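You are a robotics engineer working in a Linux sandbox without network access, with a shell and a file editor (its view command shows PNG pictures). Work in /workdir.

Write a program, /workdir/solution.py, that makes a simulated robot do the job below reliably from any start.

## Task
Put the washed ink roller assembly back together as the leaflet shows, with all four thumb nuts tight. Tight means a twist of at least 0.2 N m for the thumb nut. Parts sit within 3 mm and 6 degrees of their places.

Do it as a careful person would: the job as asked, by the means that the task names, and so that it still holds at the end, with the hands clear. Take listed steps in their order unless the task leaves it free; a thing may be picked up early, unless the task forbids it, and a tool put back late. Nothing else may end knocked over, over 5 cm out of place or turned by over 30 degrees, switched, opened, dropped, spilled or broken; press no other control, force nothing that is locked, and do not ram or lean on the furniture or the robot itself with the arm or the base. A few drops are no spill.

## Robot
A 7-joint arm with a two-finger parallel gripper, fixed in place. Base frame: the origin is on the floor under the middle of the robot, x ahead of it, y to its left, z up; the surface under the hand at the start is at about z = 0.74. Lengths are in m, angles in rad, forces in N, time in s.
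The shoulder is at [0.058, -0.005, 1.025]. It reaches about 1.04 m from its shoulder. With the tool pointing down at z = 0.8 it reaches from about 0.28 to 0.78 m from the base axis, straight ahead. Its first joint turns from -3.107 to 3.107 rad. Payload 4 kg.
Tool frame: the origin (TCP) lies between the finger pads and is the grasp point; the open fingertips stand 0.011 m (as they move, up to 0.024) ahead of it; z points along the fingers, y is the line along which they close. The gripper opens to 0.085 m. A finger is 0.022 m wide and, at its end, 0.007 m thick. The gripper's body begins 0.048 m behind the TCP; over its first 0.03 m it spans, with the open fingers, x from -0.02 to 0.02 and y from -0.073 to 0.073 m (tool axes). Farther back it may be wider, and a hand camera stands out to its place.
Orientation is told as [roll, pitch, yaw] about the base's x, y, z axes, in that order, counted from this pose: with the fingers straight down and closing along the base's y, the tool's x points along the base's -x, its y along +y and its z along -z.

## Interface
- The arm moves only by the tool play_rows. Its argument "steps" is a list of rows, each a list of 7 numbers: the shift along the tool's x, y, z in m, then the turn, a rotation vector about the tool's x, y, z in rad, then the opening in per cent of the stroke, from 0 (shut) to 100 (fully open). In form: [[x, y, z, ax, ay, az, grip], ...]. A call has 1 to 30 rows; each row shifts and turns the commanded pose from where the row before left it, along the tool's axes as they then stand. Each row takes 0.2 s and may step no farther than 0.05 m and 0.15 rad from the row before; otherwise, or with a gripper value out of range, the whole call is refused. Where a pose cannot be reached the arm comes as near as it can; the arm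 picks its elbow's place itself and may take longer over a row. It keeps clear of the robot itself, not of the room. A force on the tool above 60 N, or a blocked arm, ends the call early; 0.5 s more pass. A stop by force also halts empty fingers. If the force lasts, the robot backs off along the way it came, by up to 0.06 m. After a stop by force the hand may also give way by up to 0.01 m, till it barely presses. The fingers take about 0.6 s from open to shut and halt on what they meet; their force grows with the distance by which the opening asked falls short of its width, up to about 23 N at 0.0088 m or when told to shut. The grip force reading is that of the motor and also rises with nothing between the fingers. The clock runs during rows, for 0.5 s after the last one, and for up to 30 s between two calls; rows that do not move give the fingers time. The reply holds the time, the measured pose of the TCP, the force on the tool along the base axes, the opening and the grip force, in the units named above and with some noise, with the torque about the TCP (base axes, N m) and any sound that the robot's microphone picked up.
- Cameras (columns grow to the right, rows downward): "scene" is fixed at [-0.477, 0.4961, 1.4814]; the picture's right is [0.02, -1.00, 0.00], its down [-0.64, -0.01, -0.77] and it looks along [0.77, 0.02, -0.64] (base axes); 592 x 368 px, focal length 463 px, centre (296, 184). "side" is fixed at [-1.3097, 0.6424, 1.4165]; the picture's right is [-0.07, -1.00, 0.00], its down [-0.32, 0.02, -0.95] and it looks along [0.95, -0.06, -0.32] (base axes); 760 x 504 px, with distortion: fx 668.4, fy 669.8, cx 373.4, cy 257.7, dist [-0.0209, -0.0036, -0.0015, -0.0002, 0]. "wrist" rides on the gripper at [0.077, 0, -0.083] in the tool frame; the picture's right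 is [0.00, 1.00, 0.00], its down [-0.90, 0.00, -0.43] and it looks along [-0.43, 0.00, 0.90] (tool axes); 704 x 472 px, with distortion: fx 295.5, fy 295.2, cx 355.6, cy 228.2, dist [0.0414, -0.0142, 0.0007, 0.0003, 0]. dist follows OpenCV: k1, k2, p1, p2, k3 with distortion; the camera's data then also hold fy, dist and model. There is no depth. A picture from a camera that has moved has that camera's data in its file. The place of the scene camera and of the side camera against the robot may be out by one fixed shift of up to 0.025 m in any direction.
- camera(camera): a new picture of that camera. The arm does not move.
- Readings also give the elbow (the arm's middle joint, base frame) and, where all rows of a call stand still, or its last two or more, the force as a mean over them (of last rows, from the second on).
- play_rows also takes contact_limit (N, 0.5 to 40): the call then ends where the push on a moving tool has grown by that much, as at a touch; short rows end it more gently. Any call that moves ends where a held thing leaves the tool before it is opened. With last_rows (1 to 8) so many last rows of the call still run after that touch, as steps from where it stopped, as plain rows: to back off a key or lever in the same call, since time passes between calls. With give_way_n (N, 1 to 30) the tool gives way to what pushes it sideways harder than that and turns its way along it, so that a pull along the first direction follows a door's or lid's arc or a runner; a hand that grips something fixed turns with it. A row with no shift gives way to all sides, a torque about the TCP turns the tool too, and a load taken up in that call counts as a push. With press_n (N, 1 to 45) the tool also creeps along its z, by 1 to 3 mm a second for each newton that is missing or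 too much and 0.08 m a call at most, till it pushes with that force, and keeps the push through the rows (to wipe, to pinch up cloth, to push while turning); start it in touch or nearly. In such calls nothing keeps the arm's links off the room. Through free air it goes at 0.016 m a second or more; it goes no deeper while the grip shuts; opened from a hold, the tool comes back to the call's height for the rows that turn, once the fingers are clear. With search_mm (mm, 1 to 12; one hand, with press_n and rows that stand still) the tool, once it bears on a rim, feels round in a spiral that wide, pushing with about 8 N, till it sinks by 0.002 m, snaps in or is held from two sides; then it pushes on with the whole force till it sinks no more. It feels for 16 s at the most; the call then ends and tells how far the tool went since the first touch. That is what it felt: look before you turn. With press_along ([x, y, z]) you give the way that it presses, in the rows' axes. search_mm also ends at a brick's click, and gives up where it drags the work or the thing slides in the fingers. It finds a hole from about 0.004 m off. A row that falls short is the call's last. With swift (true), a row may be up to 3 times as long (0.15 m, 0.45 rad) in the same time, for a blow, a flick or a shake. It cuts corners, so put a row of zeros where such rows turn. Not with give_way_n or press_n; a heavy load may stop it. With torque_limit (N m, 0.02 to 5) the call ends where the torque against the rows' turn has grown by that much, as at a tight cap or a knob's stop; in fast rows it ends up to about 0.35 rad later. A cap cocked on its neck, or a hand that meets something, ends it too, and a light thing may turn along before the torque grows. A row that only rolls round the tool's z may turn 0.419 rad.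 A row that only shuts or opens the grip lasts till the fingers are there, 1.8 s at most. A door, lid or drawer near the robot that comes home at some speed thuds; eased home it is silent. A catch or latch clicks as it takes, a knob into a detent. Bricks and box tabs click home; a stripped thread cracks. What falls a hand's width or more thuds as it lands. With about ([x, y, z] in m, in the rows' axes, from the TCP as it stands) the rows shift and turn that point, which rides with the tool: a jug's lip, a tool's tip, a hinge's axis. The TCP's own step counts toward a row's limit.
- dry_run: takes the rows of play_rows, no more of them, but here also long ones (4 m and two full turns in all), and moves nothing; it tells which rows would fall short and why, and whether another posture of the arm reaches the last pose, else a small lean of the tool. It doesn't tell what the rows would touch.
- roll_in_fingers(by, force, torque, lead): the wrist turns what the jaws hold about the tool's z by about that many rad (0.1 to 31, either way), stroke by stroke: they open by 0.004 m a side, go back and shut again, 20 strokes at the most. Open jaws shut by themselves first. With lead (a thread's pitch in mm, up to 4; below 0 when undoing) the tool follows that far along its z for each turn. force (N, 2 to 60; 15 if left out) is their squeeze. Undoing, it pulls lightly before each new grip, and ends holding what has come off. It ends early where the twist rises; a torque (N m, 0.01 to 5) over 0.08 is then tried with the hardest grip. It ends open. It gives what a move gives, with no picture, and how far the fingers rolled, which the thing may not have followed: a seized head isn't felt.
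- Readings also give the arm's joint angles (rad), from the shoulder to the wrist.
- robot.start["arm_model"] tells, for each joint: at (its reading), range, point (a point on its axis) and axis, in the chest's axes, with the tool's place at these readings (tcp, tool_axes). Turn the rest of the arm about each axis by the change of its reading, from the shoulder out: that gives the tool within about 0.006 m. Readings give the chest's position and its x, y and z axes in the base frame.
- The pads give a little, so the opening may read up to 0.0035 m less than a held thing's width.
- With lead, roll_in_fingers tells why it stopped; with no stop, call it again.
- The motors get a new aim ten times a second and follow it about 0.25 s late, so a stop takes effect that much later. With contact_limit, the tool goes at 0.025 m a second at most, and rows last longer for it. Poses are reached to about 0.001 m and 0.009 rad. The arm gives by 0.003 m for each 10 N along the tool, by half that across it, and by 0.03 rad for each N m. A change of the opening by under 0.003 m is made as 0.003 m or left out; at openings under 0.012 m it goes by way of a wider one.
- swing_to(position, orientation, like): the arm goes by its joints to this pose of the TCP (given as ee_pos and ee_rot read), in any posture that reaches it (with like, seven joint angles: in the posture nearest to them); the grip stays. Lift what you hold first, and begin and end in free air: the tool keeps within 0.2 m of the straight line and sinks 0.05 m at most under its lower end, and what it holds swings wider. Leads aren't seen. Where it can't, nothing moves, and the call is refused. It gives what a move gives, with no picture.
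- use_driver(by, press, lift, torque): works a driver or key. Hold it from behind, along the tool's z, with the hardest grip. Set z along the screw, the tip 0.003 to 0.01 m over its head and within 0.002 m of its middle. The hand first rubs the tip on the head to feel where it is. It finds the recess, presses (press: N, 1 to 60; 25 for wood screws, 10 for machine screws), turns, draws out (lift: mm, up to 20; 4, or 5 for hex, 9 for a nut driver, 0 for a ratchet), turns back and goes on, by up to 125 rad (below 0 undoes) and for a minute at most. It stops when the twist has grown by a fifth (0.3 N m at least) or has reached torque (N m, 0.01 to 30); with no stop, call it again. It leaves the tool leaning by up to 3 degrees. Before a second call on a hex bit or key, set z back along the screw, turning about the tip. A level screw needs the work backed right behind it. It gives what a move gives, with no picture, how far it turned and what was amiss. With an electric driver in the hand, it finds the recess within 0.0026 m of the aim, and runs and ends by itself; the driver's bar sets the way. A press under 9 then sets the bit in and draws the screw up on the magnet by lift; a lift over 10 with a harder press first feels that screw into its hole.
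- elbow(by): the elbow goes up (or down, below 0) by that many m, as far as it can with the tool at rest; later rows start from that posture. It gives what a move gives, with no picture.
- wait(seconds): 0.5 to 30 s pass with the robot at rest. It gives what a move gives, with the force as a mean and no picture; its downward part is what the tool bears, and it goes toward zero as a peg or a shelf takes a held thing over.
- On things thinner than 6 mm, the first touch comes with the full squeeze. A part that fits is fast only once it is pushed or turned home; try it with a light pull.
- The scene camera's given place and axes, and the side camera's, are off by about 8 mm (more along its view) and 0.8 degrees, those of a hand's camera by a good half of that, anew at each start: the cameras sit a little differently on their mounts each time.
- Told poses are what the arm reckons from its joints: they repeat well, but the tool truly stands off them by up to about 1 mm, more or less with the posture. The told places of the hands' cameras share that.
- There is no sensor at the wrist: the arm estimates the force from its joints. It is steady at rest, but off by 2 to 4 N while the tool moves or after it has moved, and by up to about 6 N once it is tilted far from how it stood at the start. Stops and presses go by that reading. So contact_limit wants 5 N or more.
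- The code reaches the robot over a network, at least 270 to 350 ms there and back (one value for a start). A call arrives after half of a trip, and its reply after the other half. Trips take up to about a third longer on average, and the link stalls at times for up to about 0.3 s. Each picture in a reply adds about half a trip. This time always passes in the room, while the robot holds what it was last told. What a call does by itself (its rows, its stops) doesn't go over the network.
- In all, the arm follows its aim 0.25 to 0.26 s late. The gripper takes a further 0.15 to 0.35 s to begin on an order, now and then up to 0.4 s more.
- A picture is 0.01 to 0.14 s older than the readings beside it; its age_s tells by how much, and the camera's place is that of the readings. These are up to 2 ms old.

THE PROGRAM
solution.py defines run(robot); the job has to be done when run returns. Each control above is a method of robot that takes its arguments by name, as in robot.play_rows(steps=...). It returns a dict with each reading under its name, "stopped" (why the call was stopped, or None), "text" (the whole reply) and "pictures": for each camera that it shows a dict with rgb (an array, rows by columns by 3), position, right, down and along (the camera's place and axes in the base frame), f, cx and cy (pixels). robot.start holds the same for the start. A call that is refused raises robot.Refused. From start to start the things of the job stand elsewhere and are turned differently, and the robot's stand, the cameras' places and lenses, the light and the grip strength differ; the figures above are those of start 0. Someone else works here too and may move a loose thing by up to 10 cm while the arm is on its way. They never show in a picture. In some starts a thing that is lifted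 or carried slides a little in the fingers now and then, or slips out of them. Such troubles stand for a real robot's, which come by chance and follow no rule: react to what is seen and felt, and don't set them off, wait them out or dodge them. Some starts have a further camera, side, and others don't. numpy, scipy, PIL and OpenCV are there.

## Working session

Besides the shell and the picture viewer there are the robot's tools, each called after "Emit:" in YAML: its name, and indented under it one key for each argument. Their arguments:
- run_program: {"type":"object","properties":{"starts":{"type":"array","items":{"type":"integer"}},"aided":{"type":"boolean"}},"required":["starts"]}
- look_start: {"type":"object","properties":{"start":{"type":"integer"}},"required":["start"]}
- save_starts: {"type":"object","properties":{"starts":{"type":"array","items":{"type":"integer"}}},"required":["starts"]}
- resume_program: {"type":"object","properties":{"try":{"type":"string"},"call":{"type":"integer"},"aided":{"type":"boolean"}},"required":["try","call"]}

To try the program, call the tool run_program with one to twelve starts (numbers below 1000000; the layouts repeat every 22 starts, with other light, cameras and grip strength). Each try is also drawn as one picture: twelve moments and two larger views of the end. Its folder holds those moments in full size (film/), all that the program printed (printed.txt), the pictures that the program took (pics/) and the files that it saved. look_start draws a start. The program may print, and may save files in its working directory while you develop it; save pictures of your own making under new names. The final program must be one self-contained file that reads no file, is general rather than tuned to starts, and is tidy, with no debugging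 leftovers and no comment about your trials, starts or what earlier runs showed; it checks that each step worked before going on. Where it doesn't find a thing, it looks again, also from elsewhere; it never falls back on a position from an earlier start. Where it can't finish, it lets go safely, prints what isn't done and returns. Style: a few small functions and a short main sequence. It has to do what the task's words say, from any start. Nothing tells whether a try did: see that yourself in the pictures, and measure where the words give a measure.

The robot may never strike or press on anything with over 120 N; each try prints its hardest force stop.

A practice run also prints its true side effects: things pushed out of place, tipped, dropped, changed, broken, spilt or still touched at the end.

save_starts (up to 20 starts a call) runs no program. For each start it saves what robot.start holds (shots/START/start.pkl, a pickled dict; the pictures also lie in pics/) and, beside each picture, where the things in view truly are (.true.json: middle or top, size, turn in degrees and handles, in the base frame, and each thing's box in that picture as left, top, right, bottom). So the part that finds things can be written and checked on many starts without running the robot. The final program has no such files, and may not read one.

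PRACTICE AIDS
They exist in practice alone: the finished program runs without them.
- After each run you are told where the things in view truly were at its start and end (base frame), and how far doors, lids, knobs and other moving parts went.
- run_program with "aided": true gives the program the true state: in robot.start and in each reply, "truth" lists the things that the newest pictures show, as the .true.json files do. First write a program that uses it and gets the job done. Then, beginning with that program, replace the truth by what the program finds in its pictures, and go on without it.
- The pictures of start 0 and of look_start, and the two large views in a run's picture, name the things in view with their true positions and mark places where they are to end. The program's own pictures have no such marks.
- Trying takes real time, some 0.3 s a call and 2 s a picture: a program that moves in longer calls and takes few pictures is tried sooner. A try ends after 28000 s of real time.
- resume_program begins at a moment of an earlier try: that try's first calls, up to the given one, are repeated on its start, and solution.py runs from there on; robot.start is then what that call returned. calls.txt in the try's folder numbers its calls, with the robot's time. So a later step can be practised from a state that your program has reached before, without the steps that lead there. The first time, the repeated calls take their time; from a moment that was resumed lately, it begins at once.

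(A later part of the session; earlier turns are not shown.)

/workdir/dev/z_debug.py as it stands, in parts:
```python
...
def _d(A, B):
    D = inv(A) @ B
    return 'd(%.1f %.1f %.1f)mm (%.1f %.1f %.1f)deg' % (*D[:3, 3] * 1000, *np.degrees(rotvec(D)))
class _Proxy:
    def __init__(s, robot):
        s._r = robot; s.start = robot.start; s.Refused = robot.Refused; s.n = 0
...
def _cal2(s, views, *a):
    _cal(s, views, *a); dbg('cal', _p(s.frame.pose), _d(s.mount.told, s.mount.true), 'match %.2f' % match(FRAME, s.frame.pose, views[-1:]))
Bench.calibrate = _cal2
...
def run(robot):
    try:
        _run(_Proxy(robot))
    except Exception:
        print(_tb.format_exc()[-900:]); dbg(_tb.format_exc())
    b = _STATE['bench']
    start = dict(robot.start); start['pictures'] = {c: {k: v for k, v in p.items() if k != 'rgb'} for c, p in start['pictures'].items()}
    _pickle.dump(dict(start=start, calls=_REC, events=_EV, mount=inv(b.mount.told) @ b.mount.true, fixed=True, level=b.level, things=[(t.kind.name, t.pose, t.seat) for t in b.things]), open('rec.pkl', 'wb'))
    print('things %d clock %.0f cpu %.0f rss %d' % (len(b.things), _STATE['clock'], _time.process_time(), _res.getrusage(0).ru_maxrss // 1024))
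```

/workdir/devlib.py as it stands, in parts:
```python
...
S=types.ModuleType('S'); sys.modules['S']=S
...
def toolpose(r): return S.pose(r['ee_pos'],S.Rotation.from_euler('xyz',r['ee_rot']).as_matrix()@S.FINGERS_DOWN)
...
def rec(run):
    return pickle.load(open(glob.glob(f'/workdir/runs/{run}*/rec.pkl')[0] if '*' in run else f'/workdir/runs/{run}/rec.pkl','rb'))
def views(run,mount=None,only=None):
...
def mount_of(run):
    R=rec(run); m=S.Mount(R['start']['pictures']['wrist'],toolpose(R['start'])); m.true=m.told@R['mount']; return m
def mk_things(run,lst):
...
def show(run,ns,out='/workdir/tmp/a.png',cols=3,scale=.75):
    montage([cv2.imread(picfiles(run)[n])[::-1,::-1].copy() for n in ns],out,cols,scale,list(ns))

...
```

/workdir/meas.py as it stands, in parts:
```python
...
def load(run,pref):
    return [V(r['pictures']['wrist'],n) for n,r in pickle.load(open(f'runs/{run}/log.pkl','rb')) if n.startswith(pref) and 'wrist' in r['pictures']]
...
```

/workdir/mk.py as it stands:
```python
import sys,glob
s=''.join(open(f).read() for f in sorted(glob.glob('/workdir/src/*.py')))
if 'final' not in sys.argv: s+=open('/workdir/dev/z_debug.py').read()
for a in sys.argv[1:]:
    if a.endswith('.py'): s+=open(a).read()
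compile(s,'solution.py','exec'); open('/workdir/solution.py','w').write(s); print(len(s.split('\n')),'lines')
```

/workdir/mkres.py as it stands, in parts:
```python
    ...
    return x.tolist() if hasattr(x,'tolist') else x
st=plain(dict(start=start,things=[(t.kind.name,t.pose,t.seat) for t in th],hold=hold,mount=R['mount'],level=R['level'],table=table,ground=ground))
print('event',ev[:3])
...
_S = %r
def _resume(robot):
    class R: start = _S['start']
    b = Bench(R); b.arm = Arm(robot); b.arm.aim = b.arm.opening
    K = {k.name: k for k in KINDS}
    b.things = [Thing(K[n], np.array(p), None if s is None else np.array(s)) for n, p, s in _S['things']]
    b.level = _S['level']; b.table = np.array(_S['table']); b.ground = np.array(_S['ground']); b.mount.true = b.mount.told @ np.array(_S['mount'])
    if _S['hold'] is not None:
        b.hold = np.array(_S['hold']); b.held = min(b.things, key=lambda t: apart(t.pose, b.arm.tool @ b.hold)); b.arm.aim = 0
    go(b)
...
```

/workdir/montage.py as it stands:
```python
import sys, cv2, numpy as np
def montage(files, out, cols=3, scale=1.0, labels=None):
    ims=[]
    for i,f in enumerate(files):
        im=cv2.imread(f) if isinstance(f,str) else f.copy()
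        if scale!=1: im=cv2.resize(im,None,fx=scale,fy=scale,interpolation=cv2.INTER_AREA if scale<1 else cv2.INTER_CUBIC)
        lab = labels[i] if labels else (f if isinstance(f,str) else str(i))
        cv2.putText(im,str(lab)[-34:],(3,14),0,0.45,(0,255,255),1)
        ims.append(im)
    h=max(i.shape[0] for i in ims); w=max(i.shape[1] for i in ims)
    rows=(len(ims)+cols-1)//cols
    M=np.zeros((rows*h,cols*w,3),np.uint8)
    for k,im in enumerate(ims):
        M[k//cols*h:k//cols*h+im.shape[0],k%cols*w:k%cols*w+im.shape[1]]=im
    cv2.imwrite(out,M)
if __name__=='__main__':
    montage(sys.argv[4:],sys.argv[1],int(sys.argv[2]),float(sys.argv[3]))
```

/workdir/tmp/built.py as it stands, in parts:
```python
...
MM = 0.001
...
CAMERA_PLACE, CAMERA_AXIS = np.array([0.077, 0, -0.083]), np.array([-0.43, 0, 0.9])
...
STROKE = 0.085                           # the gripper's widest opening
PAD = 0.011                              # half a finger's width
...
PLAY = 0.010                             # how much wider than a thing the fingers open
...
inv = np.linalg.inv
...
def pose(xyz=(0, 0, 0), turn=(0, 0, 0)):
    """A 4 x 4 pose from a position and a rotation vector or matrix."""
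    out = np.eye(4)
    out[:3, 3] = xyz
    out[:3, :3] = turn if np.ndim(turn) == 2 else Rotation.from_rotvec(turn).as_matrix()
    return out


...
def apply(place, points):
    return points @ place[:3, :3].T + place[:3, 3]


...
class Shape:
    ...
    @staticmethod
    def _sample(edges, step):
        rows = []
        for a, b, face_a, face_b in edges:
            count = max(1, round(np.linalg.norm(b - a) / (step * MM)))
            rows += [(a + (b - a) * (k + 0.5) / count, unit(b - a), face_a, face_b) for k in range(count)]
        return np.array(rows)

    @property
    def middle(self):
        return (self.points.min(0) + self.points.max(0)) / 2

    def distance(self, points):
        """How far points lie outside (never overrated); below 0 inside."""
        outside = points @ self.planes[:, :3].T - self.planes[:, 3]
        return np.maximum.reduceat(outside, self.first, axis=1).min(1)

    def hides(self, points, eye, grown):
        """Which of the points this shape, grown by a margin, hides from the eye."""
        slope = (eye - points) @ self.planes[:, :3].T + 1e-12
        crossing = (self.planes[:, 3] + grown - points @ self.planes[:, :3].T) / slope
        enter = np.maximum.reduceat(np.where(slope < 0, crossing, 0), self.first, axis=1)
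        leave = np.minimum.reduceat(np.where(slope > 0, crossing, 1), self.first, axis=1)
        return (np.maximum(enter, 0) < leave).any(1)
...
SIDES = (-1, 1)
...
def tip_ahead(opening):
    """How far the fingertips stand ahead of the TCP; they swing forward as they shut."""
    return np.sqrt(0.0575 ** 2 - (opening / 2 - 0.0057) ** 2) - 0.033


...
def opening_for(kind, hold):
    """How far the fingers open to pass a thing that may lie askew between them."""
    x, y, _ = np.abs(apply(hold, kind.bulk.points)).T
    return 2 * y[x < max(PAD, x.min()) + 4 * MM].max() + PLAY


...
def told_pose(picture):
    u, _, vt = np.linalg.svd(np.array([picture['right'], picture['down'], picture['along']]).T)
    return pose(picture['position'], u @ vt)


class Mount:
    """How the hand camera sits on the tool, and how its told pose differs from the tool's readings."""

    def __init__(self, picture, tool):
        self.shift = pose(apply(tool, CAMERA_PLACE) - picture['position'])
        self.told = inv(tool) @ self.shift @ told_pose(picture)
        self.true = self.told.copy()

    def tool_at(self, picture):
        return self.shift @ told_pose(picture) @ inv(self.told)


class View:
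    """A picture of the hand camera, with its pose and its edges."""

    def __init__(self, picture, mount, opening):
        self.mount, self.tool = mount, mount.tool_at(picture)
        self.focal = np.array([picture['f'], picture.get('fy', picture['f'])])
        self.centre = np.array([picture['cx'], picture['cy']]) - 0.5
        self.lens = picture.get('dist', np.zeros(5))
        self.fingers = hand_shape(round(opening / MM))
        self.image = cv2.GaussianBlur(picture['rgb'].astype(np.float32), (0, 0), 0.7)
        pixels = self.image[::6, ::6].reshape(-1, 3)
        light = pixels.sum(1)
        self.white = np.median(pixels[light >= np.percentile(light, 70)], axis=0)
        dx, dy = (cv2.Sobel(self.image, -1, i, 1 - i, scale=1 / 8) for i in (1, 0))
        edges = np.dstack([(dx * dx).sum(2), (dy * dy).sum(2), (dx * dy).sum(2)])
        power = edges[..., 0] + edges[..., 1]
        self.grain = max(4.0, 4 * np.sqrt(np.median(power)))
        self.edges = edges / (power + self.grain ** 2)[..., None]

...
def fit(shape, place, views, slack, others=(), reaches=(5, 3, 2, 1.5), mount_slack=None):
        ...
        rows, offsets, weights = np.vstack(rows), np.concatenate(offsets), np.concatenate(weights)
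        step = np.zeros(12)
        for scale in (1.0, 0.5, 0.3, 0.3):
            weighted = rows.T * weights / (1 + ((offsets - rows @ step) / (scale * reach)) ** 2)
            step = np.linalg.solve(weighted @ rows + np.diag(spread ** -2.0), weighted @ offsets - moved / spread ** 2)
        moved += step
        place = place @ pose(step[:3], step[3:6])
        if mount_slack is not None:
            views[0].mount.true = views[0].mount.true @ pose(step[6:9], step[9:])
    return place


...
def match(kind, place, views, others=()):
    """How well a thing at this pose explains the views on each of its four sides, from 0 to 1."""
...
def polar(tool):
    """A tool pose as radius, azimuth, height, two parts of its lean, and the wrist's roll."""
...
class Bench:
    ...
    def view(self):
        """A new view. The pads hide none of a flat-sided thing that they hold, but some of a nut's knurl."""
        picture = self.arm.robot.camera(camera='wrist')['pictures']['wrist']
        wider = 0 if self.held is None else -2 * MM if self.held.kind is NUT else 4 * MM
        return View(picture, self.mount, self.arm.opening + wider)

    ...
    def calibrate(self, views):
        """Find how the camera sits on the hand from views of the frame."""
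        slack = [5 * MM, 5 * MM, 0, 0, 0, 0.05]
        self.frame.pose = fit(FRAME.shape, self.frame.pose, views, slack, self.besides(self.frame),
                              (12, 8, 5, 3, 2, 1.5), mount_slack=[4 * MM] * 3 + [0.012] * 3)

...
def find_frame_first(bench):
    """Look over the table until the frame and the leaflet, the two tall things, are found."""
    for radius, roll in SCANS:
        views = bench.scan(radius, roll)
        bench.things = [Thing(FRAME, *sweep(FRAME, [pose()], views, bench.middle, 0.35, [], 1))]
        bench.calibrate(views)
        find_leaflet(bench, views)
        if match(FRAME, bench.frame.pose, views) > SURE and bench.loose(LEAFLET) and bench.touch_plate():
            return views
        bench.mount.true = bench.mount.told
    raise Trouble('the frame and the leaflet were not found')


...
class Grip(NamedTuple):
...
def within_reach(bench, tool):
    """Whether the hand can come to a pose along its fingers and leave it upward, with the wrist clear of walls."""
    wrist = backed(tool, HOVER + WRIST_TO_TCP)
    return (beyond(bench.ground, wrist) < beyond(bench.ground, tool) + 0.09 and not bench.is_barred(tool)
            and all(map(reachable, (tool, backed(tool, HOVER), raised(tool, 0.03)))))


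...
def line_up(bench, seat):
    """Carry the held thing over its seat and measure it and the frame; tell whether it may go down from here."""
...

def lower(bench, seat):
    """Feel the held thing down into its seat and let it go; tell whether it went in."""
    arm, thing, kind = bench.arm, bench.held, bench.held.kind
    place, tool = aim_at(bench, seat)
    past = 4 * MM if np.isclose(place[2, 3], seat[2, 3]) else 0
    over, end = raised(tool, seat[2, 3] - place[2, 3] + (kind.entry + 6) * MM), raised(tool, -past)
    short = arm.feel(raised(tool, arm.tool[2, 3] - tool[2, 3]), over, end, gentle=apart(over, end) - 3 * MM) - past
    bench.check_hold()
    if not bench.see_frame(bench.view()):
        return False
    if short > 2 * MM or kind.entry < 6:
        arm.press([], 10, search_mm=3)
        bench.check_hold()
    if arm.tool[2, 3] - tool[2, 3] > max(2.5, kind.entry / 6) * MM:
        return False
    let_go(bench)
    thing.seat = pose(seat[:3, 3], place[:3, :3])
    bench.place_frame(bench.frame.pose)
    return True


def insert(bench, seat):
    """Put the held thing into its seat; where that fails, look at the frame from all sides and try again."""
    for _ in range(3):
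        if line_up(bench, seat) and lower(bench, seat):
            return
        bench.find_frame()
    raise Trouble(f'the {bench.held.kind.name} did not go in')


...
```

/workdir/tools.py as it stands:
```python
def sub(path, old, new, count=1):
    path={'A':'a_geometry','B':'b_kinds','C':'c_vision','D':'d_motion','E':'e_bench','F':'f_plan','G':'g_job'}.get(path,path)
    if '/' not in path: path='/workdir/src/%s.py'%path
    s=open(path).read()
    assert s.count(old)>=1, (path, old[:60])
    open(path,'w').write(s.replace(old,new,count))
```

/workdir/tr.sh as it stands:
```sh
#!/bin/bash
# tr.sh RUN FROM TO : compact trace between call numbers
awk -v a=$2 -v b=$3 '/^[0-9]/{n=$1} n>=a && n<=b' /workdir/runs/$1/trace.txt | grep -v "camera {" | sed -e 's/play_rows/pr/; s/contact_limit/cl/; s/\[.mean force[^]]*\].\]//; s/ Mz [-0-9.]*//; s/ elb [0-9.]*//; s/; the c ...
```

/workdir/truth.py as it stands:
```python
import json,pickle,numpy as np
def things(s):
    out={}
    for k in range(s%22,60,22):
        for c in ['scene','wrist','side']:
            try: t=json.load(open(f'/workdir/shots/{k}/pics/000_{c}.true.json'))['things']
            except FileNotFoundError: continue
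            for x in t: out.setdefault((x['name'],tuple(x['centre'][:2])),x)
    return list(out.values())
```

```bash
cd /workdir; python - <<'EOF'
from tools import sub
sub('C', '''    def __init__(self, picture, tool):
        self.shift = pose(apply(tool, CAMERA_PLACE) - picture['position'])
        self.told = inv(tool) @ self.shift @ told_pose(picture)
        self.true = self.told.copy()

    def tool_at(self, picture):
        return self.shift @ told_pose(picture) @ inv(self.told)
''', '''    def __init__(self, picture, tool):
        self.told = inv(tool) @ told_pose(picture)      # its told pose on the tool
        self.shift = pose()                             # from its told poses to the readings, in the base frame
        self.error = pose()                             # from its told pose to its true one, in its own axes
        self.rows = []
        self.note(picture, tool)

    def note(self, picture, tool):
        """Part the camera's told offset from the tool into what turns with the hand and what does not."""
        self.rows += list(np.c_[tool[:3, :3], -np.eye(3, 2), picture['position'] - tool[:3, 3]])
        rows = np.array(self.rows)
        self.told[:3, 3], self.shift[:2, 3] = np.split(np.linalg.lstsq(rows[:, :5], rows[:, 5], rcond=None)[0], [3])
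''')
sub('C', '''        self.mount, self.tool = mount, mount.tool_at(picture)
''', '''        self.mount, self.told = mount, told_pose(picture)
''')
sub('C', '''    @property
    def camera(self):
        return self.tool @ self.mount.true
''', '''    @property
    def tool(self):
        return self.mount.shift @ self.told @ inv(self.mount.told)

    @property
    def camera(self):
        return self.mount.shift @ self.told @ self.mount.error
''')
sub('C', "views[0].mount.true = views[0].mount.true @ pose(step[6:9], step[9:])", "views[0].mount.error = views[0].mount.error @ pose(step[6:9], step[9:])")
sub('E', "bench.mount.true = bench.mount.told", "bench.mount.error = pose()")
sub('E', '''        picture = self.arm.robot.camera(camera='wrist')['pictures']['wrist']
''', '''        picture = self.arm.robot.camera(camera='wrist')['pictures']['wrist']
        self.mount.note(picture, self.arm.tool)
''')
sub('E', "mount_slack=[4 * MM] * 3 + [0.012] * 3)", "mount_slack=[4 * MM, 4 * MM, 8 * MM] + [0.012] * 3)")
sub('G', '''def lower(bench, seat):
    """Feel the held thing down into its seat and let it go; tell whether it went in."""''', '''def lower(bench, seat, search):
    """Feel the held thing down into its seat, searching so many mm round, and let it go; tell whether it went in."""''')
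sub('G', "search_mm=3", "search_mm=search")
sub('G', '''    for _ in range(3):
        if line_up(bench, seat) and lower(bench, seat):''', '''    for search in (3, 4, 6):
        if line_up(bench, seat) and lower(bench, seat, search):''')
s=open('/workdir/dev/z_debug.py').read()
s=s.replace("_d(s.mount.told, s.mount.true)","_d(pose(), s.mount.error), (s.mount.told[:3, 3] * 1000).round(1), (s.mount.shift[:2, 3] * 1000).round(1)").replace("mount=inv(b.mount.told) @ b.mount.true, fixed=True","mount=b.mount.error, told=b.mount.told, shift=b.mount.shift, fixed=True")
open('/workdir/dev/z_debug.py','w').write(s)
s=open('/workdir/devlib.py').read()
s=s.replace("m.true=m.told@R['mount']; return m","m.error=R['mount']\n    if 'told' in R: m.told,m.shift=R['told'],R['shift']\n    else: p=R['start']['pictures']['wrist']; T=toolpose(R['start']); m.shift=S.pose(S.apply(T,S.CAMERA_PLACE)-p['position']); m.told=S.inv(T)@m.shift@S.told_pose(p)\n    return m")
open('/workdir/devlib.py','w').write(s)
s=open('/workdir/mkres.py').read()
s=s.replace("b.mount.true = b.mount.told @ np.array(_S['mount'])","b.mount.error = np.array(_S['mount']); b.mount.told = np.array(_S['told']); b.mount.shift = np.array(_S['shift']); b.mount.note = lambda *a: None").replace("mount=R['mount'],","mount=R['mount'],told=mount_of(run).told,shift=mount_of(run).shift,")
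open('/workdir/mkres.py','w').write(s)
EOF
cat > t41.py <<'EOF'
from devlib import *
# how the running estimate develops
for run in sys.argv[1:]:
    R=rec(run); last=R['start']; m=S.Mount(R['start']['pictures']['wrist'],toolpose(last)); out=[]; k=0
    for name,kw,r in R['calls']:
        if isinstance(r,str): continue
        if 'ee_pos' in r: last=r
        if name=='camera':
            m.note(r['pictures']['wrist'],toolpose(last)); k+=1
            if k in (6,12,30,80): out.append('%s %s'%(((m.told[:3,3]-S.CAMERA_PLACE)*1e3).round(1),(m.shift[:2,3]*1e3).round(1)))
    print(run[9:],' | '.join(out))
EOF
python t41.py $(ls runs | grep -E "^024_")
```

```text
112 [-0.  -0.4 -0.5] [0.6 0.8] | [-0.  -0.2 -0.5] [0.6 1. ] | [-0.1 -0.1 -0.5] [0.7 1.1] | [-0.2 -0.1 -0.6] [0.7 1.1]
113 [-0.  -0.2 -0.3] [-0.7 -1.1] | [-0.  -0.2 -0.5] [-0.8 -1.2] | [-0.2 -0.1 -0.5] [-0.7 -1.2] | [-0.1 -0.  -0.5] [-0.7 -1.2]
114 [ 0.3 -0.1 -0.6] [1.2 0.5] | [-0.  -0.1 -0.6] [1.4 0.4] | [-0.1 -0.  -0.5] [1.4 0.4] | [-0.1 -0.  -0.4] [1.4 0.4]
115 [ 0.4 -0.3 -0.6] [-0.7  1.2] | [-0.2 -0.3 -0.7] [-0.2  1. ] | [-0.2 -0.1 -0.5] [-0.3  1.2] | [-0.1 -0.  -0.5] [-0.3  1.3]
116 [-0.3 -0.2 -1.1] [0.6 1.6] | [-0.2 -0.2 -0.9] [0.7 1.7] | [-0.2  0.  -0.9] [0.8 1.8] | [-0.2  0.  -0.8] [0.8 1.9]
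117 [ 3.1 -0.2  0.8] [-1.3  1. ] | [ 3.1 -0.1  0.8] [-1.3  1.2] | [ 3.  -0.   0.8] [-1.2  1.2] | [ 2.9 -0.   0.7] [-1.2  1.3]
118 [ 0.1  0.2 -0.2] [-1.1  0. ] | [-0.  -0.1 -0.3] [-1.2 -0.2] | [-0.1 -0.1 -0.4] [-1.2 -0.1] | [-0.1 -0.  -0.5] [-1.3 -0.1]
119 [-0.1  0.  -0.8] [-0.9 -1.1] | [-0.1 -0.1 -0.7] [-0.9 -1.3] | [-0.2 -0.1 -0.5] [-0.9 -1.2] | [-0.2 -0.1 -0.6] [-0.8 -1.3]
120 [-0.   0.  -0.6] [1.6 0.3] | [ 0.   0.1 -0.6] [1.6 0.4] | [-0.1 -0.  -0.8] [1.7 0.3] | [-0.1  0.  -0.6] [1.7 0.2]
121 [ 0.1 -0.4 -0.6] [-1.3 -1.8] | [-0.1 -0.2 -0.7] [-1.2 -1.7] | [-0.2 -0.1 -0.5] [-1.1 -1.6] | [-0.1 -0.1 -0.7] [-1.1 -1.5]
130 [-1.4 -0.1  2. ] [-0.4 -1.8] | [-1.5 -0.   1.9] [-0.2 -1.7] | [-1.4  0.   1.8] [-0.2 -1.7] | [-1.3  0.   1.9] [-0.2 -1.6]
131 [-0.  -0.2 -0.6] [ 1.4 -0.5] | [-0.   0.1 -0.6] [ 1.5 -0.3] | [-0.1  0.  -0.5] [ 1.4 -0.3] | [-0.1 -0.  -0.6] [ 1.4 -0.3]
```

```bash
cd /workdir; awk '/^[0-9]/{n=$1} /Trouble in|# closer|== pick|== set_down|== dragged|== fit_part/{print n": "$0}' runs/024_start121/trace.txt | cut -c1-170 | awk '/fit_part keeper/{p=1} p' | head -30
```

```text
184:    # == fit_part keeper bar 
184:    # == pick keeper bar(0.3649 0.7408 0.7395 y-12.3) lean 20
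190:    # !! Trouble in pick the keeper bar could not be gripped
208:    # closer keeper bar (0.3638 0.7424 0.7395 y8.6) tilt 0  cpu 5
208:    # == pick keeper bar(0.3638 0.7424 0.7395 y8.6) lean 20
214:    # !! Trouble in pick the keeper bar could not be gripped
232:    # closer keeper bar (0.3646 0.7435 0.7395 y18.5) tilt 0  cpu 5
232:    # == pick keeper bar(0.3646 0.7435 0.7395 y18.5) lean 20
238:    # !! Trouble in pick the keeper bar could not be gripped
256:    # closer keeper bar (0.3682 0.7393 0.7397 y52.0) tilt 0  cpu 5
256:    # == pick keeper bar(0.3682 0.7393 0.7397 y52.0) lean 20
261:    # !! Trouble in pick the keeper bar slipped out of the fingers
279:    # closer keeper bar (0.3780 0.7383 0.7395 y72.0) tilt 0  cpu 6
279:    # == pick keeper bar(0.3780 0.7383 0.7395 y72.0) lean 20
291:    # == fit_part keeper bar 
291:    # == pick keeper bar(0.2258 0.5315 0.7395 y130.0) lean 10
303:    # == fit_part thumb nut 
303:    # == pick thumb nut(0.5883 0.4485 0.7395 y-39.6) lean 10
412:    # == fit_part thumb nut 
412:    # == pick thumb nut(0.2430 0.6214 0.7395 y-39.2) lean 0
520:    # == fit_part thumb nut 
520:    # == pick thumb nut(0.1086 0.6787 0.7395 y-39.1) lean 10
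641:    # == fit_part thumb nut 
641:    # == pick thumb nut(0.6698 0.0701 0.7395 y-38.4) lean 0
```

```bash
cd /workdir; ./tr.sh 024_start121 184 190 180; ./tr.sh 024_start121 208 214 180 | tail -9;  ./tr.sh 024_start121 232 238 180 | tail -9; ./tr.sh 024_start121 256 262 180 | tail -9; ./tr.sh 024_start121 279 288 180 | tail -16; python -c "
from devlib import *
show('024_start121',[186,210,234,258],cols=2,scale=.8)"
```

```text
   # frame (0.4575 0.5549 0.7395 y126.7) d(-0.3 -0.1 -0.0)mm (0.0 -0.0 -0.0)deg match 0.59 
   # sits True [0.55 0.33 0.18 0.12]
   # checked copper roller 
   # == fit_part keeper bar 
   # == pick keeper bar(0.3649 0.7408 0.7395 y-12.3) lean 20
185 pr 20  t502 [0.3417 0.7264 0.8294] F [2.2, 2.1, 0.0] op 72.0 q3,7 0.32 -0.73  
   # see keeper bar (0.3653 0.7404 0.7395 y-12.2) d(0.4 -0.3 0.0)mm (0.0 -0.0 0.1)deg match 0.80
187 pr 7 {'cl': 7} t507 [0.3617 0.7381 0.7689] F [2.8, 1.6, -0.7] op 72.0 q3,7 0.31 -0.73  
   # feel short 0.7 d(0.1 0.1 -0.8)mm (0.0 -0.0 0.2)deg
188 pr 1  t508 [0.3618 0.74   0.7754] F [2.2, 1.6, 7.3] op 0.0 q3,7 0.31 -0.73  
189 pr 1  t510 [0.3618 0.7397 0.7747] F [0.7, 0.9, -0.2] op 72.0 q3,7 0.31 -0.73  
190 pr 4  t512 [0.3424 0.7258 0.8228] F [1.7, 1.6, 0.4] op 72.0 q3,7 0.31 -0.73  
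   # !! Trouble in pick the keeper bar could not be gripped
   # == pick keeper bar(0.3638 0.7424 0.7395 y8.6) lean 20
209 pr 21  t570 [0.3473 0.7221 0.8292] F [1.5, 2.1, 0.4] op 72.0 q3,7 0.50 -0.16  
   # see keeper bar (0.3640 0.7423 0.7395 y8.7) d(0.2 -0.1 0.0)mm (0.0 -0.0 0.1)deg match 0.81
211 pr 7 {'cl': 7} t575 [0.3618 0.7392 0.7692] F [2.4, 2.7, -1.2] op 72.0 q3,7 0.48 -0.18  
   # feel short 1.0 d(0.7 0.2 -0.8)mm (0.2 0.1 0.2)deg
212 pr 1  t577 [0.3619 0.7402 0.7756] F [3.4, 2.0, 7.9] op 0.0 q3,7 0.48 -0.19  
213 pr 1  t580 [0.3618 0.7403 0.7755] F [2.8, 1.8, -1.0] op 72.0 q3,7 0.48 -0.19  
214 pr 4  t581 [0.3467 0.7202 0.8217] F [2.4, 1.3, -1.1] op 72.0 q3,7 0.47 -0.16  
   # !! Trouble in pick the keeper bar could not be gripped
   # == pick keeper bar(0.3646 0.7435 0.7395 y18.5) lean 20
233 pr 22  t639 [0.3518 0.7201 0.8298] F [1.9, 2.8, -0.1] op 72.0 q3,7 0.63 0.14  
   # see keeper bar (0.3648 0.7433 0.7395 y18.6) d(0.2 -0.2 -0.0)mm (0.0 -0.0 0.1)deg match 0.76
235 pr 7 {'cl': 7} t643 [0.3625 0.74   0.7681] F [2.6, 1.7, 0.6] op 72.0 q3,7 0.61 0.11  
   # feel short -0.1 d(0.1 -0.4 0.1)mm (-0.1 0.2 0.2)deg
236 pr 1  t646 [0.3642 0.7404 0.7755] F [2.6, 0.9, 1.5] op 0.0 q3,7 0.60 0.12 stopped in row 1: the held thing left the tool 
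237 pr 1  t648 [0.3643 0.7408 0.7752] F [3.2, 1.3, 0.2] op 71.5 q3,7 0.60 0.12  
238 pr 4  t649 [0.3522 0.7203 0.8296] F [3.1, 0.8, 0.9] op 71.5 q3,7 0.60 0.14  
   # !! Trouble in pick the keeper bar could not be gripped
257 pr 24  t708 [0.3636 0.7133 0.8292] F [2.1, 1.6, 0.3] op 54.5 q3,7 0.67 0.61  
   # see keeper bar (0.3684 0.7394 0.7397 y52.0) d(0.2 -0.1 0.0)mm (0.0 -0.0 0.0)deg match 0.73
259 pr 7 {'cl': 7} t712 [0.368  0.7358 0.7684] F [2.1, 3.5, -1.4] op 54.5 q3,7 0.67 0.58  
   # feel short 0.0 d(0.5 0.1 0.1)mm (-0.2 0.1 0.1)deg
260 pr 1  t714 [0.3675 0.7376 0.7739] F [1.6, 1.1, 3.6] op 18.0 q3,7 0.67 0.58  
261 pr 4  t715 [0.3684 0.7351 0.784 ] F [2.1, 1.3, -0.4] op 0.0 q3,7 0.67 0.57 stopped in row 3: the held thing left the tool 
   # !! Trouble in pick the keeper bar slipped out of the fingers
262 pr 7  t718 [0.3688 0.7346 0.8782] F [3.5, 3.4, -1.7] op 0.0 q3,7 0.68 0.49  
   # == find_near keeper bar 
   # closer keeper bar (0.3780 0.7383 0.7395 y72.0) tilt 0  cpu 6
   # == pick keeper bar(0.3780 0.7383 0.7395 y72.0) lean 20
280 pr 25  t775 [0.369  0.712  0.8295] F [1.4, 1.9, -1.9] op 28.1 q3,7 0.77 0.48  
   # see keeper bar (0.3783 0.7382 0.7395 y72.1) d(0.0 -0.3 -0.0)mm (0.0 -0.0 0.1)deg match 0.76
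282 pr 7 {'cl': 7} t780 [0.3774 0.7351 0.7688] F [0.7, 1.1, -0.5] op 28.1 q3,7 0.78 0.42  
   # feel short 0.6 d(1.0 0.1 -0.2)mm (-0.1 -0.1 0.2)deg
283 pr 1  t781 [0.3772 0.7353 0.7693] F [1.8, 1.5, -0.3] op 18.0 q3,7 0.78 0.42  
284 pr 4  t783 [0.3773 0.7355 0.7988] F [3.6, 1.2, -4.3] op 18.0 q3,7 0.78 0.40  
   # == insert 
285 pr 13  t786 [0.4973 0.4953 0.8809] F [0.3, 2.5, -2.2] op 18.0 q3,7 0.97 0.35  
   # held keeper bar shift (-0.3 0.3 1.0) turn -0.0 match 0.64 
   # frame (0.4579 0.5554 0.7395 y126.8) d(0.1 -0.5 0.0)mm (0.0 -0.0 0.1)deg match 0.62 
287 pr 14 {'cl': 7} t791 [0.4989 0.496  0.8511] F [1.8, -0.2, -1.6] op 18.0 q3,7 0.92 0.39  
   # feel short -0.2 d(0.3 0.3 0.3)mm (0.1 0.3 0.2)deg
   # frame (0.4580 0.5548 0.7395 y126.7) d(-0.5 0.3 0.0)mm (-0.0 -0.0 -0.1)deg match 0.67 
```

View /workdir/tmp/a.png

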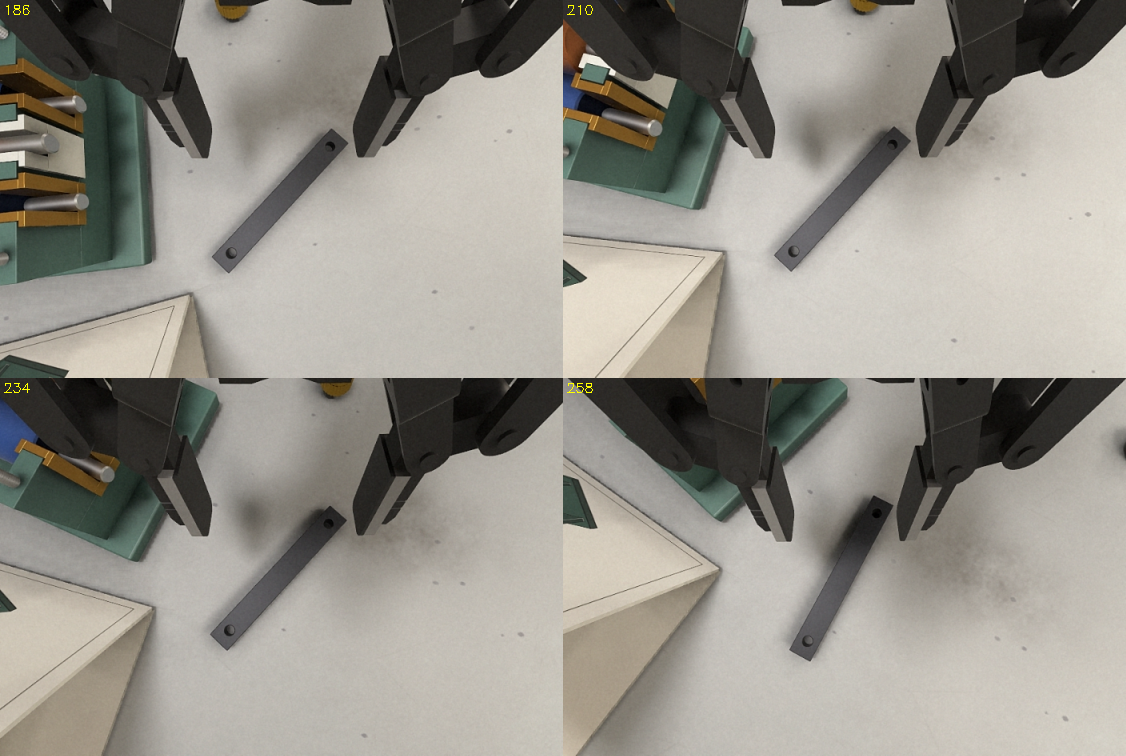

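```bash
cd /workdir; python - <<'EOF'
from tools import sub
sub('F', '''def grips(bench, thing, askew, depth, offset=0):''', '''def can_turn(thing, grip):
    """Whether both corners of the fingertips meet a thing below its top, so that they turn it and do not ride up."""
    corners = np.array([(side * PAD, 0, tip_ahead(grip.opening - PLAY)) for side in SIDES])
    return apply(grip.tool, corners)[:, 2].max() < apply(thing.pose, thing.kind.bulk.points)[:, 2].max() - 2 * MM


def grips(bench, thing, askew, depth, offset=0):''')
sub('F', '''abs(polar(tool)[5]), tool, hold))
    for _, tool, hold in sorted(options, key=lambda option: option[0]):
        grip = Grip(tool, hold, opening_for(kind, inv(tool) @ thing.pose))
        if grip.opening > STROKE or not within_reach(bench, tool):
''', '''abs(polar(tool)[5]), tool, hold, skew))
    for _, tool, hold, skew in sorted(options, key=lambda option: option[0]):
        grip = Grip(tool, hold, opening_for(kind, inv(tool) @ thing.pose))
        if grip.opening > STROKE or not within_reach(bench, tool) or abs(skew) > 0.3 and not can_turn(thing, grip):
''')
sub('B', "depth=8, askew=1, entry=21.5", "depth=8, askew=0.75, entry=21.5")
EOF
cat tmp/layouts.py | head -20; python - <<'EOF' > tmp/lay.txt
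import os,re
best={}
for r in sorted(os.listdir('/workdir/runs')):
    m=re.match(r'0(2[0-4]|19)_start(\d+)',r)
    if m and os.path.exists(f'/workdir/runs/{r}/rec.pkl') and r!='024_start117' and not r.startswith('022'): best[int(m.group(2))%22]=r
print(' '.join(best[k] for k in sorted(best)))
EOF
cat tmp/lay.txt; L=($(cat tmp/lay.txt)); (python t5.py ${L[@]:0:11} > tmp/p1.txt & python t5.py ${L[@]:11} > tmp/p2.txt; wait); cat tmp/p1.txt tmp/p2.txt | grep -v "^   t" | sed 's/ [a-z]*:0\b//g; s/ thu:[0-9]*\/s[0-9@]*//g' | cut -c1-220
```

```text
import glob,sys
sys.path.insert(0,'/workdir')
seen={}
for f in sorted(glob.glob('/workdir/runs/01[1-9]*/rec.pkl')):
    r=f.split('/')[3]
    if r[:3] in('012','013','014','015'): continue
    seen[int(r.split('start')[1])%22]=r
print(' '.join(seen[k] for k in sorted(seen)))
020_start110 020_start111 024_start112 024_start113 024_start114 024_start115 024_start116 024_start118 024_start119 024_start120 024_start121 023_start56 020_start101 021_start58 020_start103 023_start60 021_start61 021_start62 023_start63 024_start130 024_start131
020_start110 bro:10/h7/h7 kee:32 [r0.84->r0.66 tilt0 lean32]/h7/s20@0/s20@0/s20@0/s20@0
020_start111 bro:10/h7/h7/h7/s20@0/s20@0/s20@0/s20@0
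024_start112 nyl:10/h7 kee:20/h6 kee:20/h6/s20@0/s20@0/s20@0
024_start113 cop:10/h6/h7/h7/s20@0/s20@0/s20@0
024_start114 bro:10 nyl:20 [r0.80->r0.62 tilt0 lean20]/h7/h7/h7/s20@0/s20@0/s20@0
024_start115/h7 kee:10/h6 drag:20 kee:10/h6/s20@0/s20@0/s20@0
024_start116 nyl:45 [r0.81->r0.62 tilt0 lean45]/h7/h7/h7/s20@0/s20@0/s20@0
024_start118/h7/h7 kee:20/h6/s20@0/s20@0/s20@0/s20@0
024_start119 dri:10 bro:10/h7/h7 kee:10/h6/s20@0/s20@0/s20@0/s20@0
024_start120/h7 kee:20/h6/h7/s20@0/s20@0/s20@0/s20@0
024_start121 bro:10 bro:10 nyl:45 [r0.84->r0.50 tilt0 lean45] nyl:10 cop:12/h7/h7 drag:20 drag:20 kee:20/h6/s20@0/s20@0
023_start56 dri:20 bro:10 nyl:20/h7/h7/h7/s20@0/s20@0/s20@0
020_start101 nyl:56 [r0.89->r0.66 tilt0 lean56]/h7/h7/h7/s20@0
021_start58/h7 kee:10/h6/h7/s20@0/s20@0
020_start103/h7 kee:10/h6 kee:20/h6/s20@0/s20@0/s20@0
023_start60 nyl:10/h7/h7/h7/s20@0/s20@0
021_start61/h7/h7 kee:20/h6/s20@0/s20@0
021_start62 nyl:10/h7 kee:20/h6/h7/s20@0/s20@0/s20@0
023_start63 bro:20/h7 kee:10/h6 kee:10/h6/s20@0/s20@0/s20@0 thu:45 [r0.83->r0.66 tilt0 lean45]/s20@0
024_start130 dri:10 bro:10 bro:10 nyl:20 nyl:10/h7 kee:20/h6/h7/s20@0/s20@0
024_start131 bro:10 bro:10/h7/h7 kee:20/h6/s20@0/s20@0
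```

Emit:
save_starts:
  starts: [200,201,202,203,204,205,206,207,208,209,210,211,212,213,214,215,216,217,218,219]

```text
shots/200: start.pkl, pics/000_scene.true.json, pics/000_wrist.true.json, pics/000_side.true.json
shots/201: start.pkl, pics/000_scene.true.json, pics/000_wrist.true.json, pics/000_side.true.json
shots/202: start.pkl, pics/000_scene.true.json, pics/000_wrist.true.json, pics/000_side.true.json
shots/203: start.pkl, pics/000_scene.true.json, pics/000_wrist.true.json, pics/000_side.true.json
shots/204: start.pkl, pics/000_scene.true.json, pics/000_wrist.true.json, pics/000_side.true.json
shots/205: start.pkl, pics/000_scene.true.json, pics/000_wrist.true.json, pics/000_side.true.json
shots/206: start.pkl, pics/000_scene.true.json, pics/000_wrist.true.json, pics/000_side.true.json
shots/207: start.pkl, pics/000_scene.true.json, pics/000_wrist.true.json, pics/000_side.true.json
shots/208: start.pkl, pics/000_scene.true.json, pics/000_wrist.true.json, pics/000_side.true.json
shots/209: start.pkl, pics/000_scene.true.json, pics/000_wrist.true.json, pics/000_side.true.json
shots/210: start.pkl, pics/000_scene.true.json, pics/000_wrist.true.json, pics/000_side.true.json
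shots/211: start.pkl, pics/000_scene.true.json, pics/000_wrist.true.json, pics/000_side.true.json
shots/212: start.pkl, pics/000_scene.true.json, pics/000_wrist.true.json, pics/000_side.true.json
shots/213: start.pkl, pics/000_scene.true.json, pics/000_wrist.true.json, pics/000_side.true.json
shots/214: start.pkl, pics/000_scene.true.json, pics/000_wrist.true.json, pics/000_side.true.json
shots/215: start.pkl, pics/000_scene.true.json, pics/000_wrist.true.json, pics/000_side.true.json
shots/216: start.pkl, pics/000_scene.true.json, pics/000_wrist.true.json, pics/000_side.true.json
shots/217: start.pkl, pics/000_scene.true.json, pics/000_wrist.true.json, pics/000_side.true.json
shots/218: start.pkl, pics/000_scene.true.json, pics/000_wrist.true.json, pics/000_side.true.json
shots/219: start.pkl, pics/000_scene.true.json, pics/000_wrist.true.json, pics/000_side.true.json
```

Emit:
save_starts:
  starts: [220,221,222,223,224,225,226,227,228,229,230,231,232,233,234,235,236,237,238,239]

```text
shots/220: start.pkl, pics/000_scene.true.json, pics/000_wrist.true.json, pics/000_side.true.json
shots/221: start.pkl, pics/000_scene.true.json, pics/000_wrist.true.json, pics/000_side.true.json
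shots/222: start.pkl, pics/000_scene.true.json, pics/000_wrist.true.json, pics/000_side.true.json
shots/223: start.pkl, pics/000_scene.true.json, pics/000_wrist.true.json, pics/000_side.true.json
shots/224: start.pkl, pics/000_scene.true.json, pics/000_wrist.true.json, pics/000_side.true.json
shots/225: start.pkl, pics/000_scene.true.json, pics/000_wrist.true.json, pics/000_side.true.json
shots/226: start.pkl, pics/000_scene.true.json, pics/000_wrist.true.json, pics/000_side.true.json
shots/227: start.pkl, pics/000_scene.true.json, pics/000_wrist.true.json, pics/000_side.true.json
shots/228: start.pkl, pics/000_scene.true.json, pics/000_wrist.true.json, pics/000_side.true.json
shots/229: start.pkl, pics/000_scene.true.json, pics/000_wrist.true.json, pics/000_side.true.json
shots/230: start.pkl, pics/000_scene.true.json, pics/000_wrist.true.json, pics/000_side.true.json
shots/231: start.pkl, pics/000_scene.true.json, pics/000_wrist.true.json, pics/000_side.true.json
shots/232: start.pkl, pics/000_scene.true.json, pics/000_wrist.true.json, pics/000_side.true.json
shots/233: start.pkl, pics/000_scene.true.json, pics/000_wrist.true.json, pics/000_side.true.json
shots/234: start.pkl, pics/000_scene.true.json, pics/000_wrist.true.json, pics/000_side.true.json
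shots/235: start.pkl, pics/000_scene.true.json, pics/000_wrist.true.json, pics/000_side.true.json
shots/236: start.pkl, pics/000_scene.true.json, pics/000_wrist.true.json, pics/000_side.true.json
shots/237: start.pkl, pics/000_scene.true.json, pics/000_wrist.true.json, pics/000_side.true.json
shots/238: start.pkl, pics/000_scene.true.json, pics/000_wrist.true.json, pics/000_side.true.json
shots/239: start.pkl, pics/000_scene.true.json, pics/000_wrist.true.json, pics/000_side.true.json
```

```bash
cd /workdir; cat > t42.py <<'EOF'
from devlib import *
ims=[];lab=[]
for n in range(200,240):
    s=pickle.load(open(f'shots/{n}/start.pkl','rb')); p=s['pictures']['wrist']; T=toolpose(s); M=S.inv(T)@S.told_pose(p)
    v=S.View(p,S.Mount(p,T),s['opening'])
    print(n,((M[:3,3]-S.CAMERA_PLACE)*1e3).round(0),M[:3,2].round(2),'f%.0f'%p['f'],p['rgb'].shape[:2],'white',v.white.round(),'grain %.1f'%v.grain,'sharp %.0f'%cv2.Laplacian(cv2.GaussianBlur(p['rgb'],(0,0),1),cv2.CV_32F).std().__mul__(10),np.round(s['chest position'],2),np.round(s['ee_pos'],2))
    ims.append(p['rgb'][::-1,::-1,::-1].copy()); lab.append(n)
montage(ims,'tmp/a.png',8,.28,lab)
EOF
python t42.py
```

```text
200 [ 0.  2. -1.] [-0.43 -0.    0.9 ] f296 (472, 704) white [161. 161. 155.] grain 4.8 sharp 50 [0.   0.   1.02] [0.48 0.26 1.06]
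201 [-1. -1. -1.] [-0.43 -0.    0.9 ] f296 (472, 704) white [190. 193. 181.] grain 5.0 sharp 40 [0.   0.   1.02] [ 0.54 -0.08  1.03]
202 [ 0.  1. -1.] [-0.43 -0.    0.9 ] f296 (472, 704) white [167. 167. 155.] grain 6.1 sharp 41 [-0.    0.    1.02] [0.03 0.38 1.12]
203 [-1.  0. -1.] [-0.43 -0.    0.9 ] f296 (472, 704) white [204. 192. 175.] grain 6.1 sharp 37 [ 0.   -0.    1.02] [0.09 0.45 1.06]
204 [ 1. -0. -0.] [-0.43  0.    0.9 ] f296 (472, 704) white [172. 175. 178.] grain 6.7 sharp 56 [0.   0.   1.02] [0.52 0.14 1.08]
205 [ 0.  1. -1.] [-0.43 -0.    0.9 ] f296 (472, 704) white [167. 177. 179.] grain 7.6 sharp 59 [-0.    0.    1.02] [0.35 0.3  1.11]
206 [-2. -1. -1.] [-0.43 -0.    0.9 ] f296 (472, 704) white [205. 198. 184.] grain 5.9 sharp 50 [-0.    0.    1.02] [0.46 0.17 1.09]
207 [ 1. -1. -0.] [-0.43  0.    0.9 ] f296 (472, 704) white [162. 162. 165.] grain 9.7 sharp 45 [ 0.   -0.    1.02] [0.2  0.32 1.12]
208 [-2.  1. -1.] [-0.43  0.    0.9 ] f296 (472, 704) white [173. 182. 183.] grain 7.0 sharp 46 [ 0.   -0.    1.02] [0.27 0.41 1.03]
209 [ 2. -0. -1.] [-0.43  0.    0.9 ] f296 (472, 704) white [161. 160. 153.] grain 4.9 sharp 41 [-0.    0.    1.02] [0.07 0.37 1.11]
210 [ 2. -1. -1.] [-0.43  0.    0.9 ] f296 (472, 704) white [179. 173. 159.] grain 5.5 sharp 47 [-0.   -0.    1.02] [0.08 0.37 1.07]
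211 [-1.  2. -1.] [-0.43  0.    0.9 ] f296 (472, 704) white [197. 188. 176.] grain 4.7 sharp 44 [-0.   -0.    1.02] [0.07 0.45 1.09]
212 [-1. -1. -1.] [-0.43  0.    0.9 ] f296 (472, 704) white [161. 169. 168.] grain 7.0 sharp 45 [-0.    0.    1.02] [0.21 0.39 1.01]
213 [ 1. -2. -1.] [-0.43 -0.    0.9 ] f296 (472, 704) white [175. 170. 161.] grain 6.1 sharp 49 [ 0.   -0.    1.02] [0.46 0.04 1.1 ]
214 [ 1.  1. -1.] [-0.43 -0.    0.9 ] f296 (472, 704) white [229. 221. 209.] grain 6.7 sharp 59 [ 0.   -0.    1.02] [0.28 0.33 1.06]
215 [ 6. -0.  1.] [-0.43 -0.    0.9 ] f296 (472, 704) white [191. 182. 163.] grain 4.2 sharp 47 [ 0.   -0.    1.02] [0.01 0.46 1.01]
216 [ 1. -0. -1.] [-0.43  0.    0.9 ] f296 (472, 704) white [181. 177. 172.] grain 5.8 sharp 44 [-0.    0.    1.02] [0.44 0.11 1.09]
217 [ 1. -1. -1.] [-0.43 -0.    0.9 ] f296 (472, 704) white [162. 162. 154.] grain 5.9 sharp 36 [ 0.   -0.    1.02] [0.45 0.11 1.12]
218 [-1.  2. -1.] [-0.43  0.    0.9 ] f296 (472, 704) white [206. 193. 176.] grain 4.8 sharp 47 [-0.    0.    1.02] [0.12 0.44 1.05]
219 [-2.  0. -1.] [-0.43  0.    0.9 ] f296 (472, 704) white [180. 176. 168.] grain 6.6 sharp 48 [-0.   -0.    1.02] [0.06 0.37 1.12]
220 [-1.  1. -1.] [-0.43 -0.    0.9 ] f296 (472, 704) white [189. 183. 167.] grain 8.1 sharp 42 [-0.   -0.    1.02] [0.26 0.38 1.09]
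221 [3. 2. 1.] [-0.43 -0.    0.9 ] f296 (472, 704) white [186. 195. 202.] grain 5.9 sharp 60 [-0.   -0.    1.02] [0.36 0.29 1.11]
222 [ 1.  1. -1.] [-0.43 -0.    0.9 ] f296 (472, 704) white [190. 182. 172.] grain 5.9 sharp 45 [-0.    0.    1.02] [0.4  0.28 1.09]
223 [-0. -2. -1.] [-0.43 -0.    0.9 ] f296 (472, 704) white [204. 199. 183.] grain 8.4 sharp 48 [0.   0.   1.02] [0.32 0.33 1.1 ]
224 [ 1.  1. -1.] [-0.43  0.    0.9 ] f296 (472, 704) white [160. 163. 158.] grain 7.5 sharp 43 [ 0.   -0.    1.02] [0.45 0.07 1.05]
225 [-1.  1. -1.] [-0.43 -0.    0.9 ] f296 (472, 704) white [211. 207. 206.] grain 6.6 sharp 67 [-0.    0.    1.02] [0.33 0.32 1.09]
226 [ 1. -1. -1.] [-0.43  0.    0.9 ] f296 (472, 704) white [178. 177. 167.] grain 6.2 sharp 44 [-0.   -0.    1.02] [0.37 0.27 1.02]
227 [ 2.  0. -1.] [-0.43  0.    0.9 ] f296 (472, 704) white [153. 152. 149.] grain 8.6 sharp 41 [0.   0.   1.02] [0.33 0.29 1.05]
228 [ 0.  2. -1.] [-0.43 -0.    0.9 ] f296 (472, 704) white [233. 225. 205.] grain 9.3 sharp 44 [ 0.   -0.    1.02] [0.41 0.2  1.08]
229 [ 0. -1. -0.] [-0.43  0.    0.9 ] f296 (472, 704) white [159. 150. 141.] grain 9.5 sharp 51 [ 0.   -0.    1.02] [0.34 0.31 1.04]
230 [-1.  1. -1.] [-0.43  0.    0.9 ] f296 (472, 704) white [204. 206. 204.] grain 6.4 sharp 51 [ 0.   -0.    1.02] [0.33 0.27 1.09]
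231 [ 0.  1. -1.] [-0.43  0.    0.9 ] f296 (472, 704) white [157. 158. 154.] grain 5.8 sharp 34 [0.   0.   1.02] [0.21 0.44 1.02]
232 [ 1. -2. -1.] [-0.43 -0.    0.9 ] f296 (472, 704) white [204. 200. 191.] grain 10.0 sharp 55 [ 0.   -0.    1.02] [0.45 0.1  1.1 ]
233 [ 1.  1. -1.] [-0.43  0.    0.9 ] f296 (472, 704) white [139. 139. 128.] grain 5.2 sharp 42 [-0.   -0.    1.02] [0.48 0.25 1.06]
234 [ 0. -1. -0.] [-0.43  0.    0.9 ] f296 (472, 704) white [153. 152. 148.] grain 4.7 sharp 47 [0.   0.   1.02] [0.31 0.3  1.09]
235 [ 1.  1. -0.] [-0.43  0.    0.9 ] f296 (472, 704) white [164. 160. 152.] grain 5.2 sharp 45 [-0.    0.    1.02] [0.54 0.07 1.02]
236 [-1. -1. -1.] [-0.43 -0.    0.9 ] f296 (472, 704) white [215. 208. 197.] grain 8.3 sharp 60 [-0.   -0.    1.02] [0.45 0.1  1.11]
237 [ 0.  1. -1.] [-0.43  0.    0.9 ] f296 (472, 704) white [185. 184. 182.] grain 5.1 sharp 48 [-0.    0.    1.02] [0.46 0.02 1.11]
238 [ 1. -1. -1.] [-0.43 -0.    0.9 ] f296 (472, 704) white [180. 186. 188.] grain 5.7 sharp 50 [-0.   -0.    1.02] [0.01 0.42 1.06]
239 [-0. -2. -1.] [-0.43 -0.    0.9 ] f296 (472, 704) white [166. 172. 178.] grain 5.6 sharp 52 [-0.    0.    1.02] [0.16 0.34 1.12]
```

View /workdir/tmp/a.png

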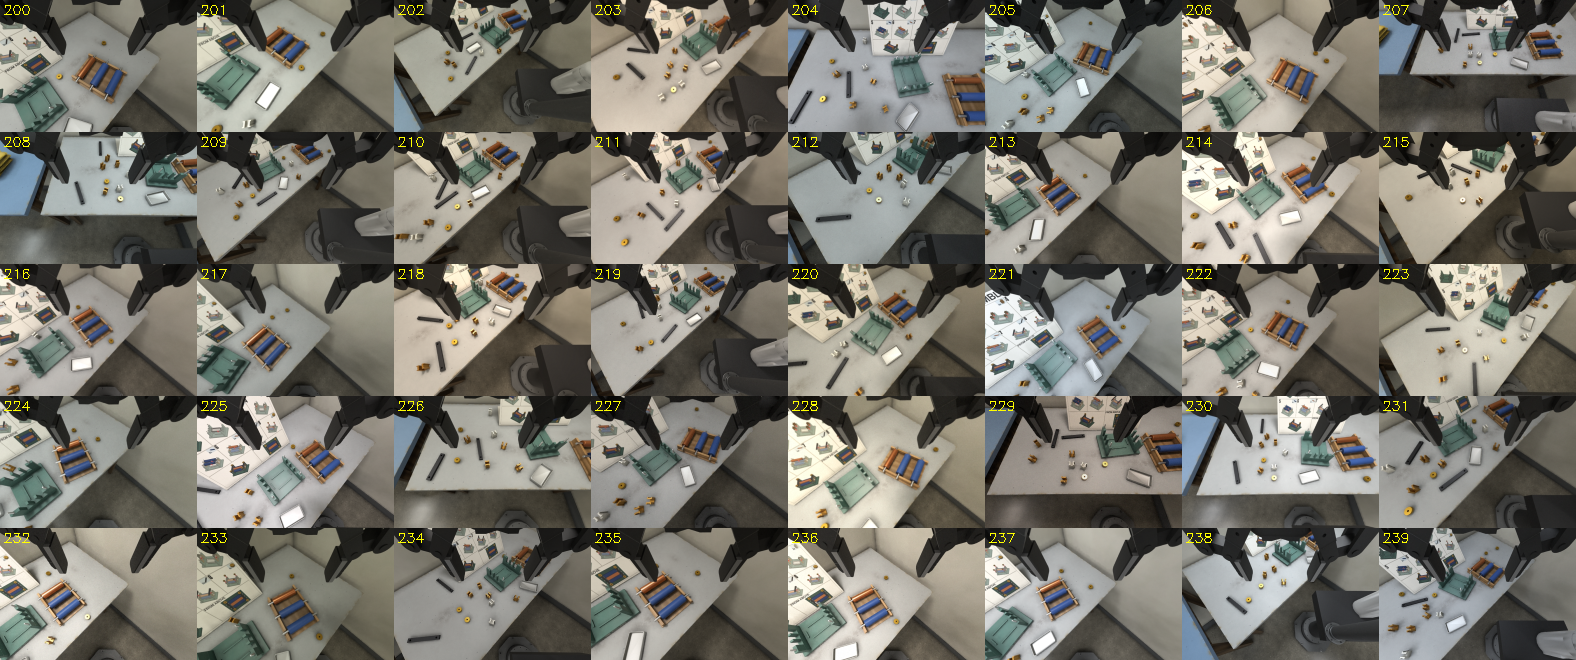

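```bash
cd /workdir; python mk.py; cp -r src src_v8
```

```text
1753 lines
```

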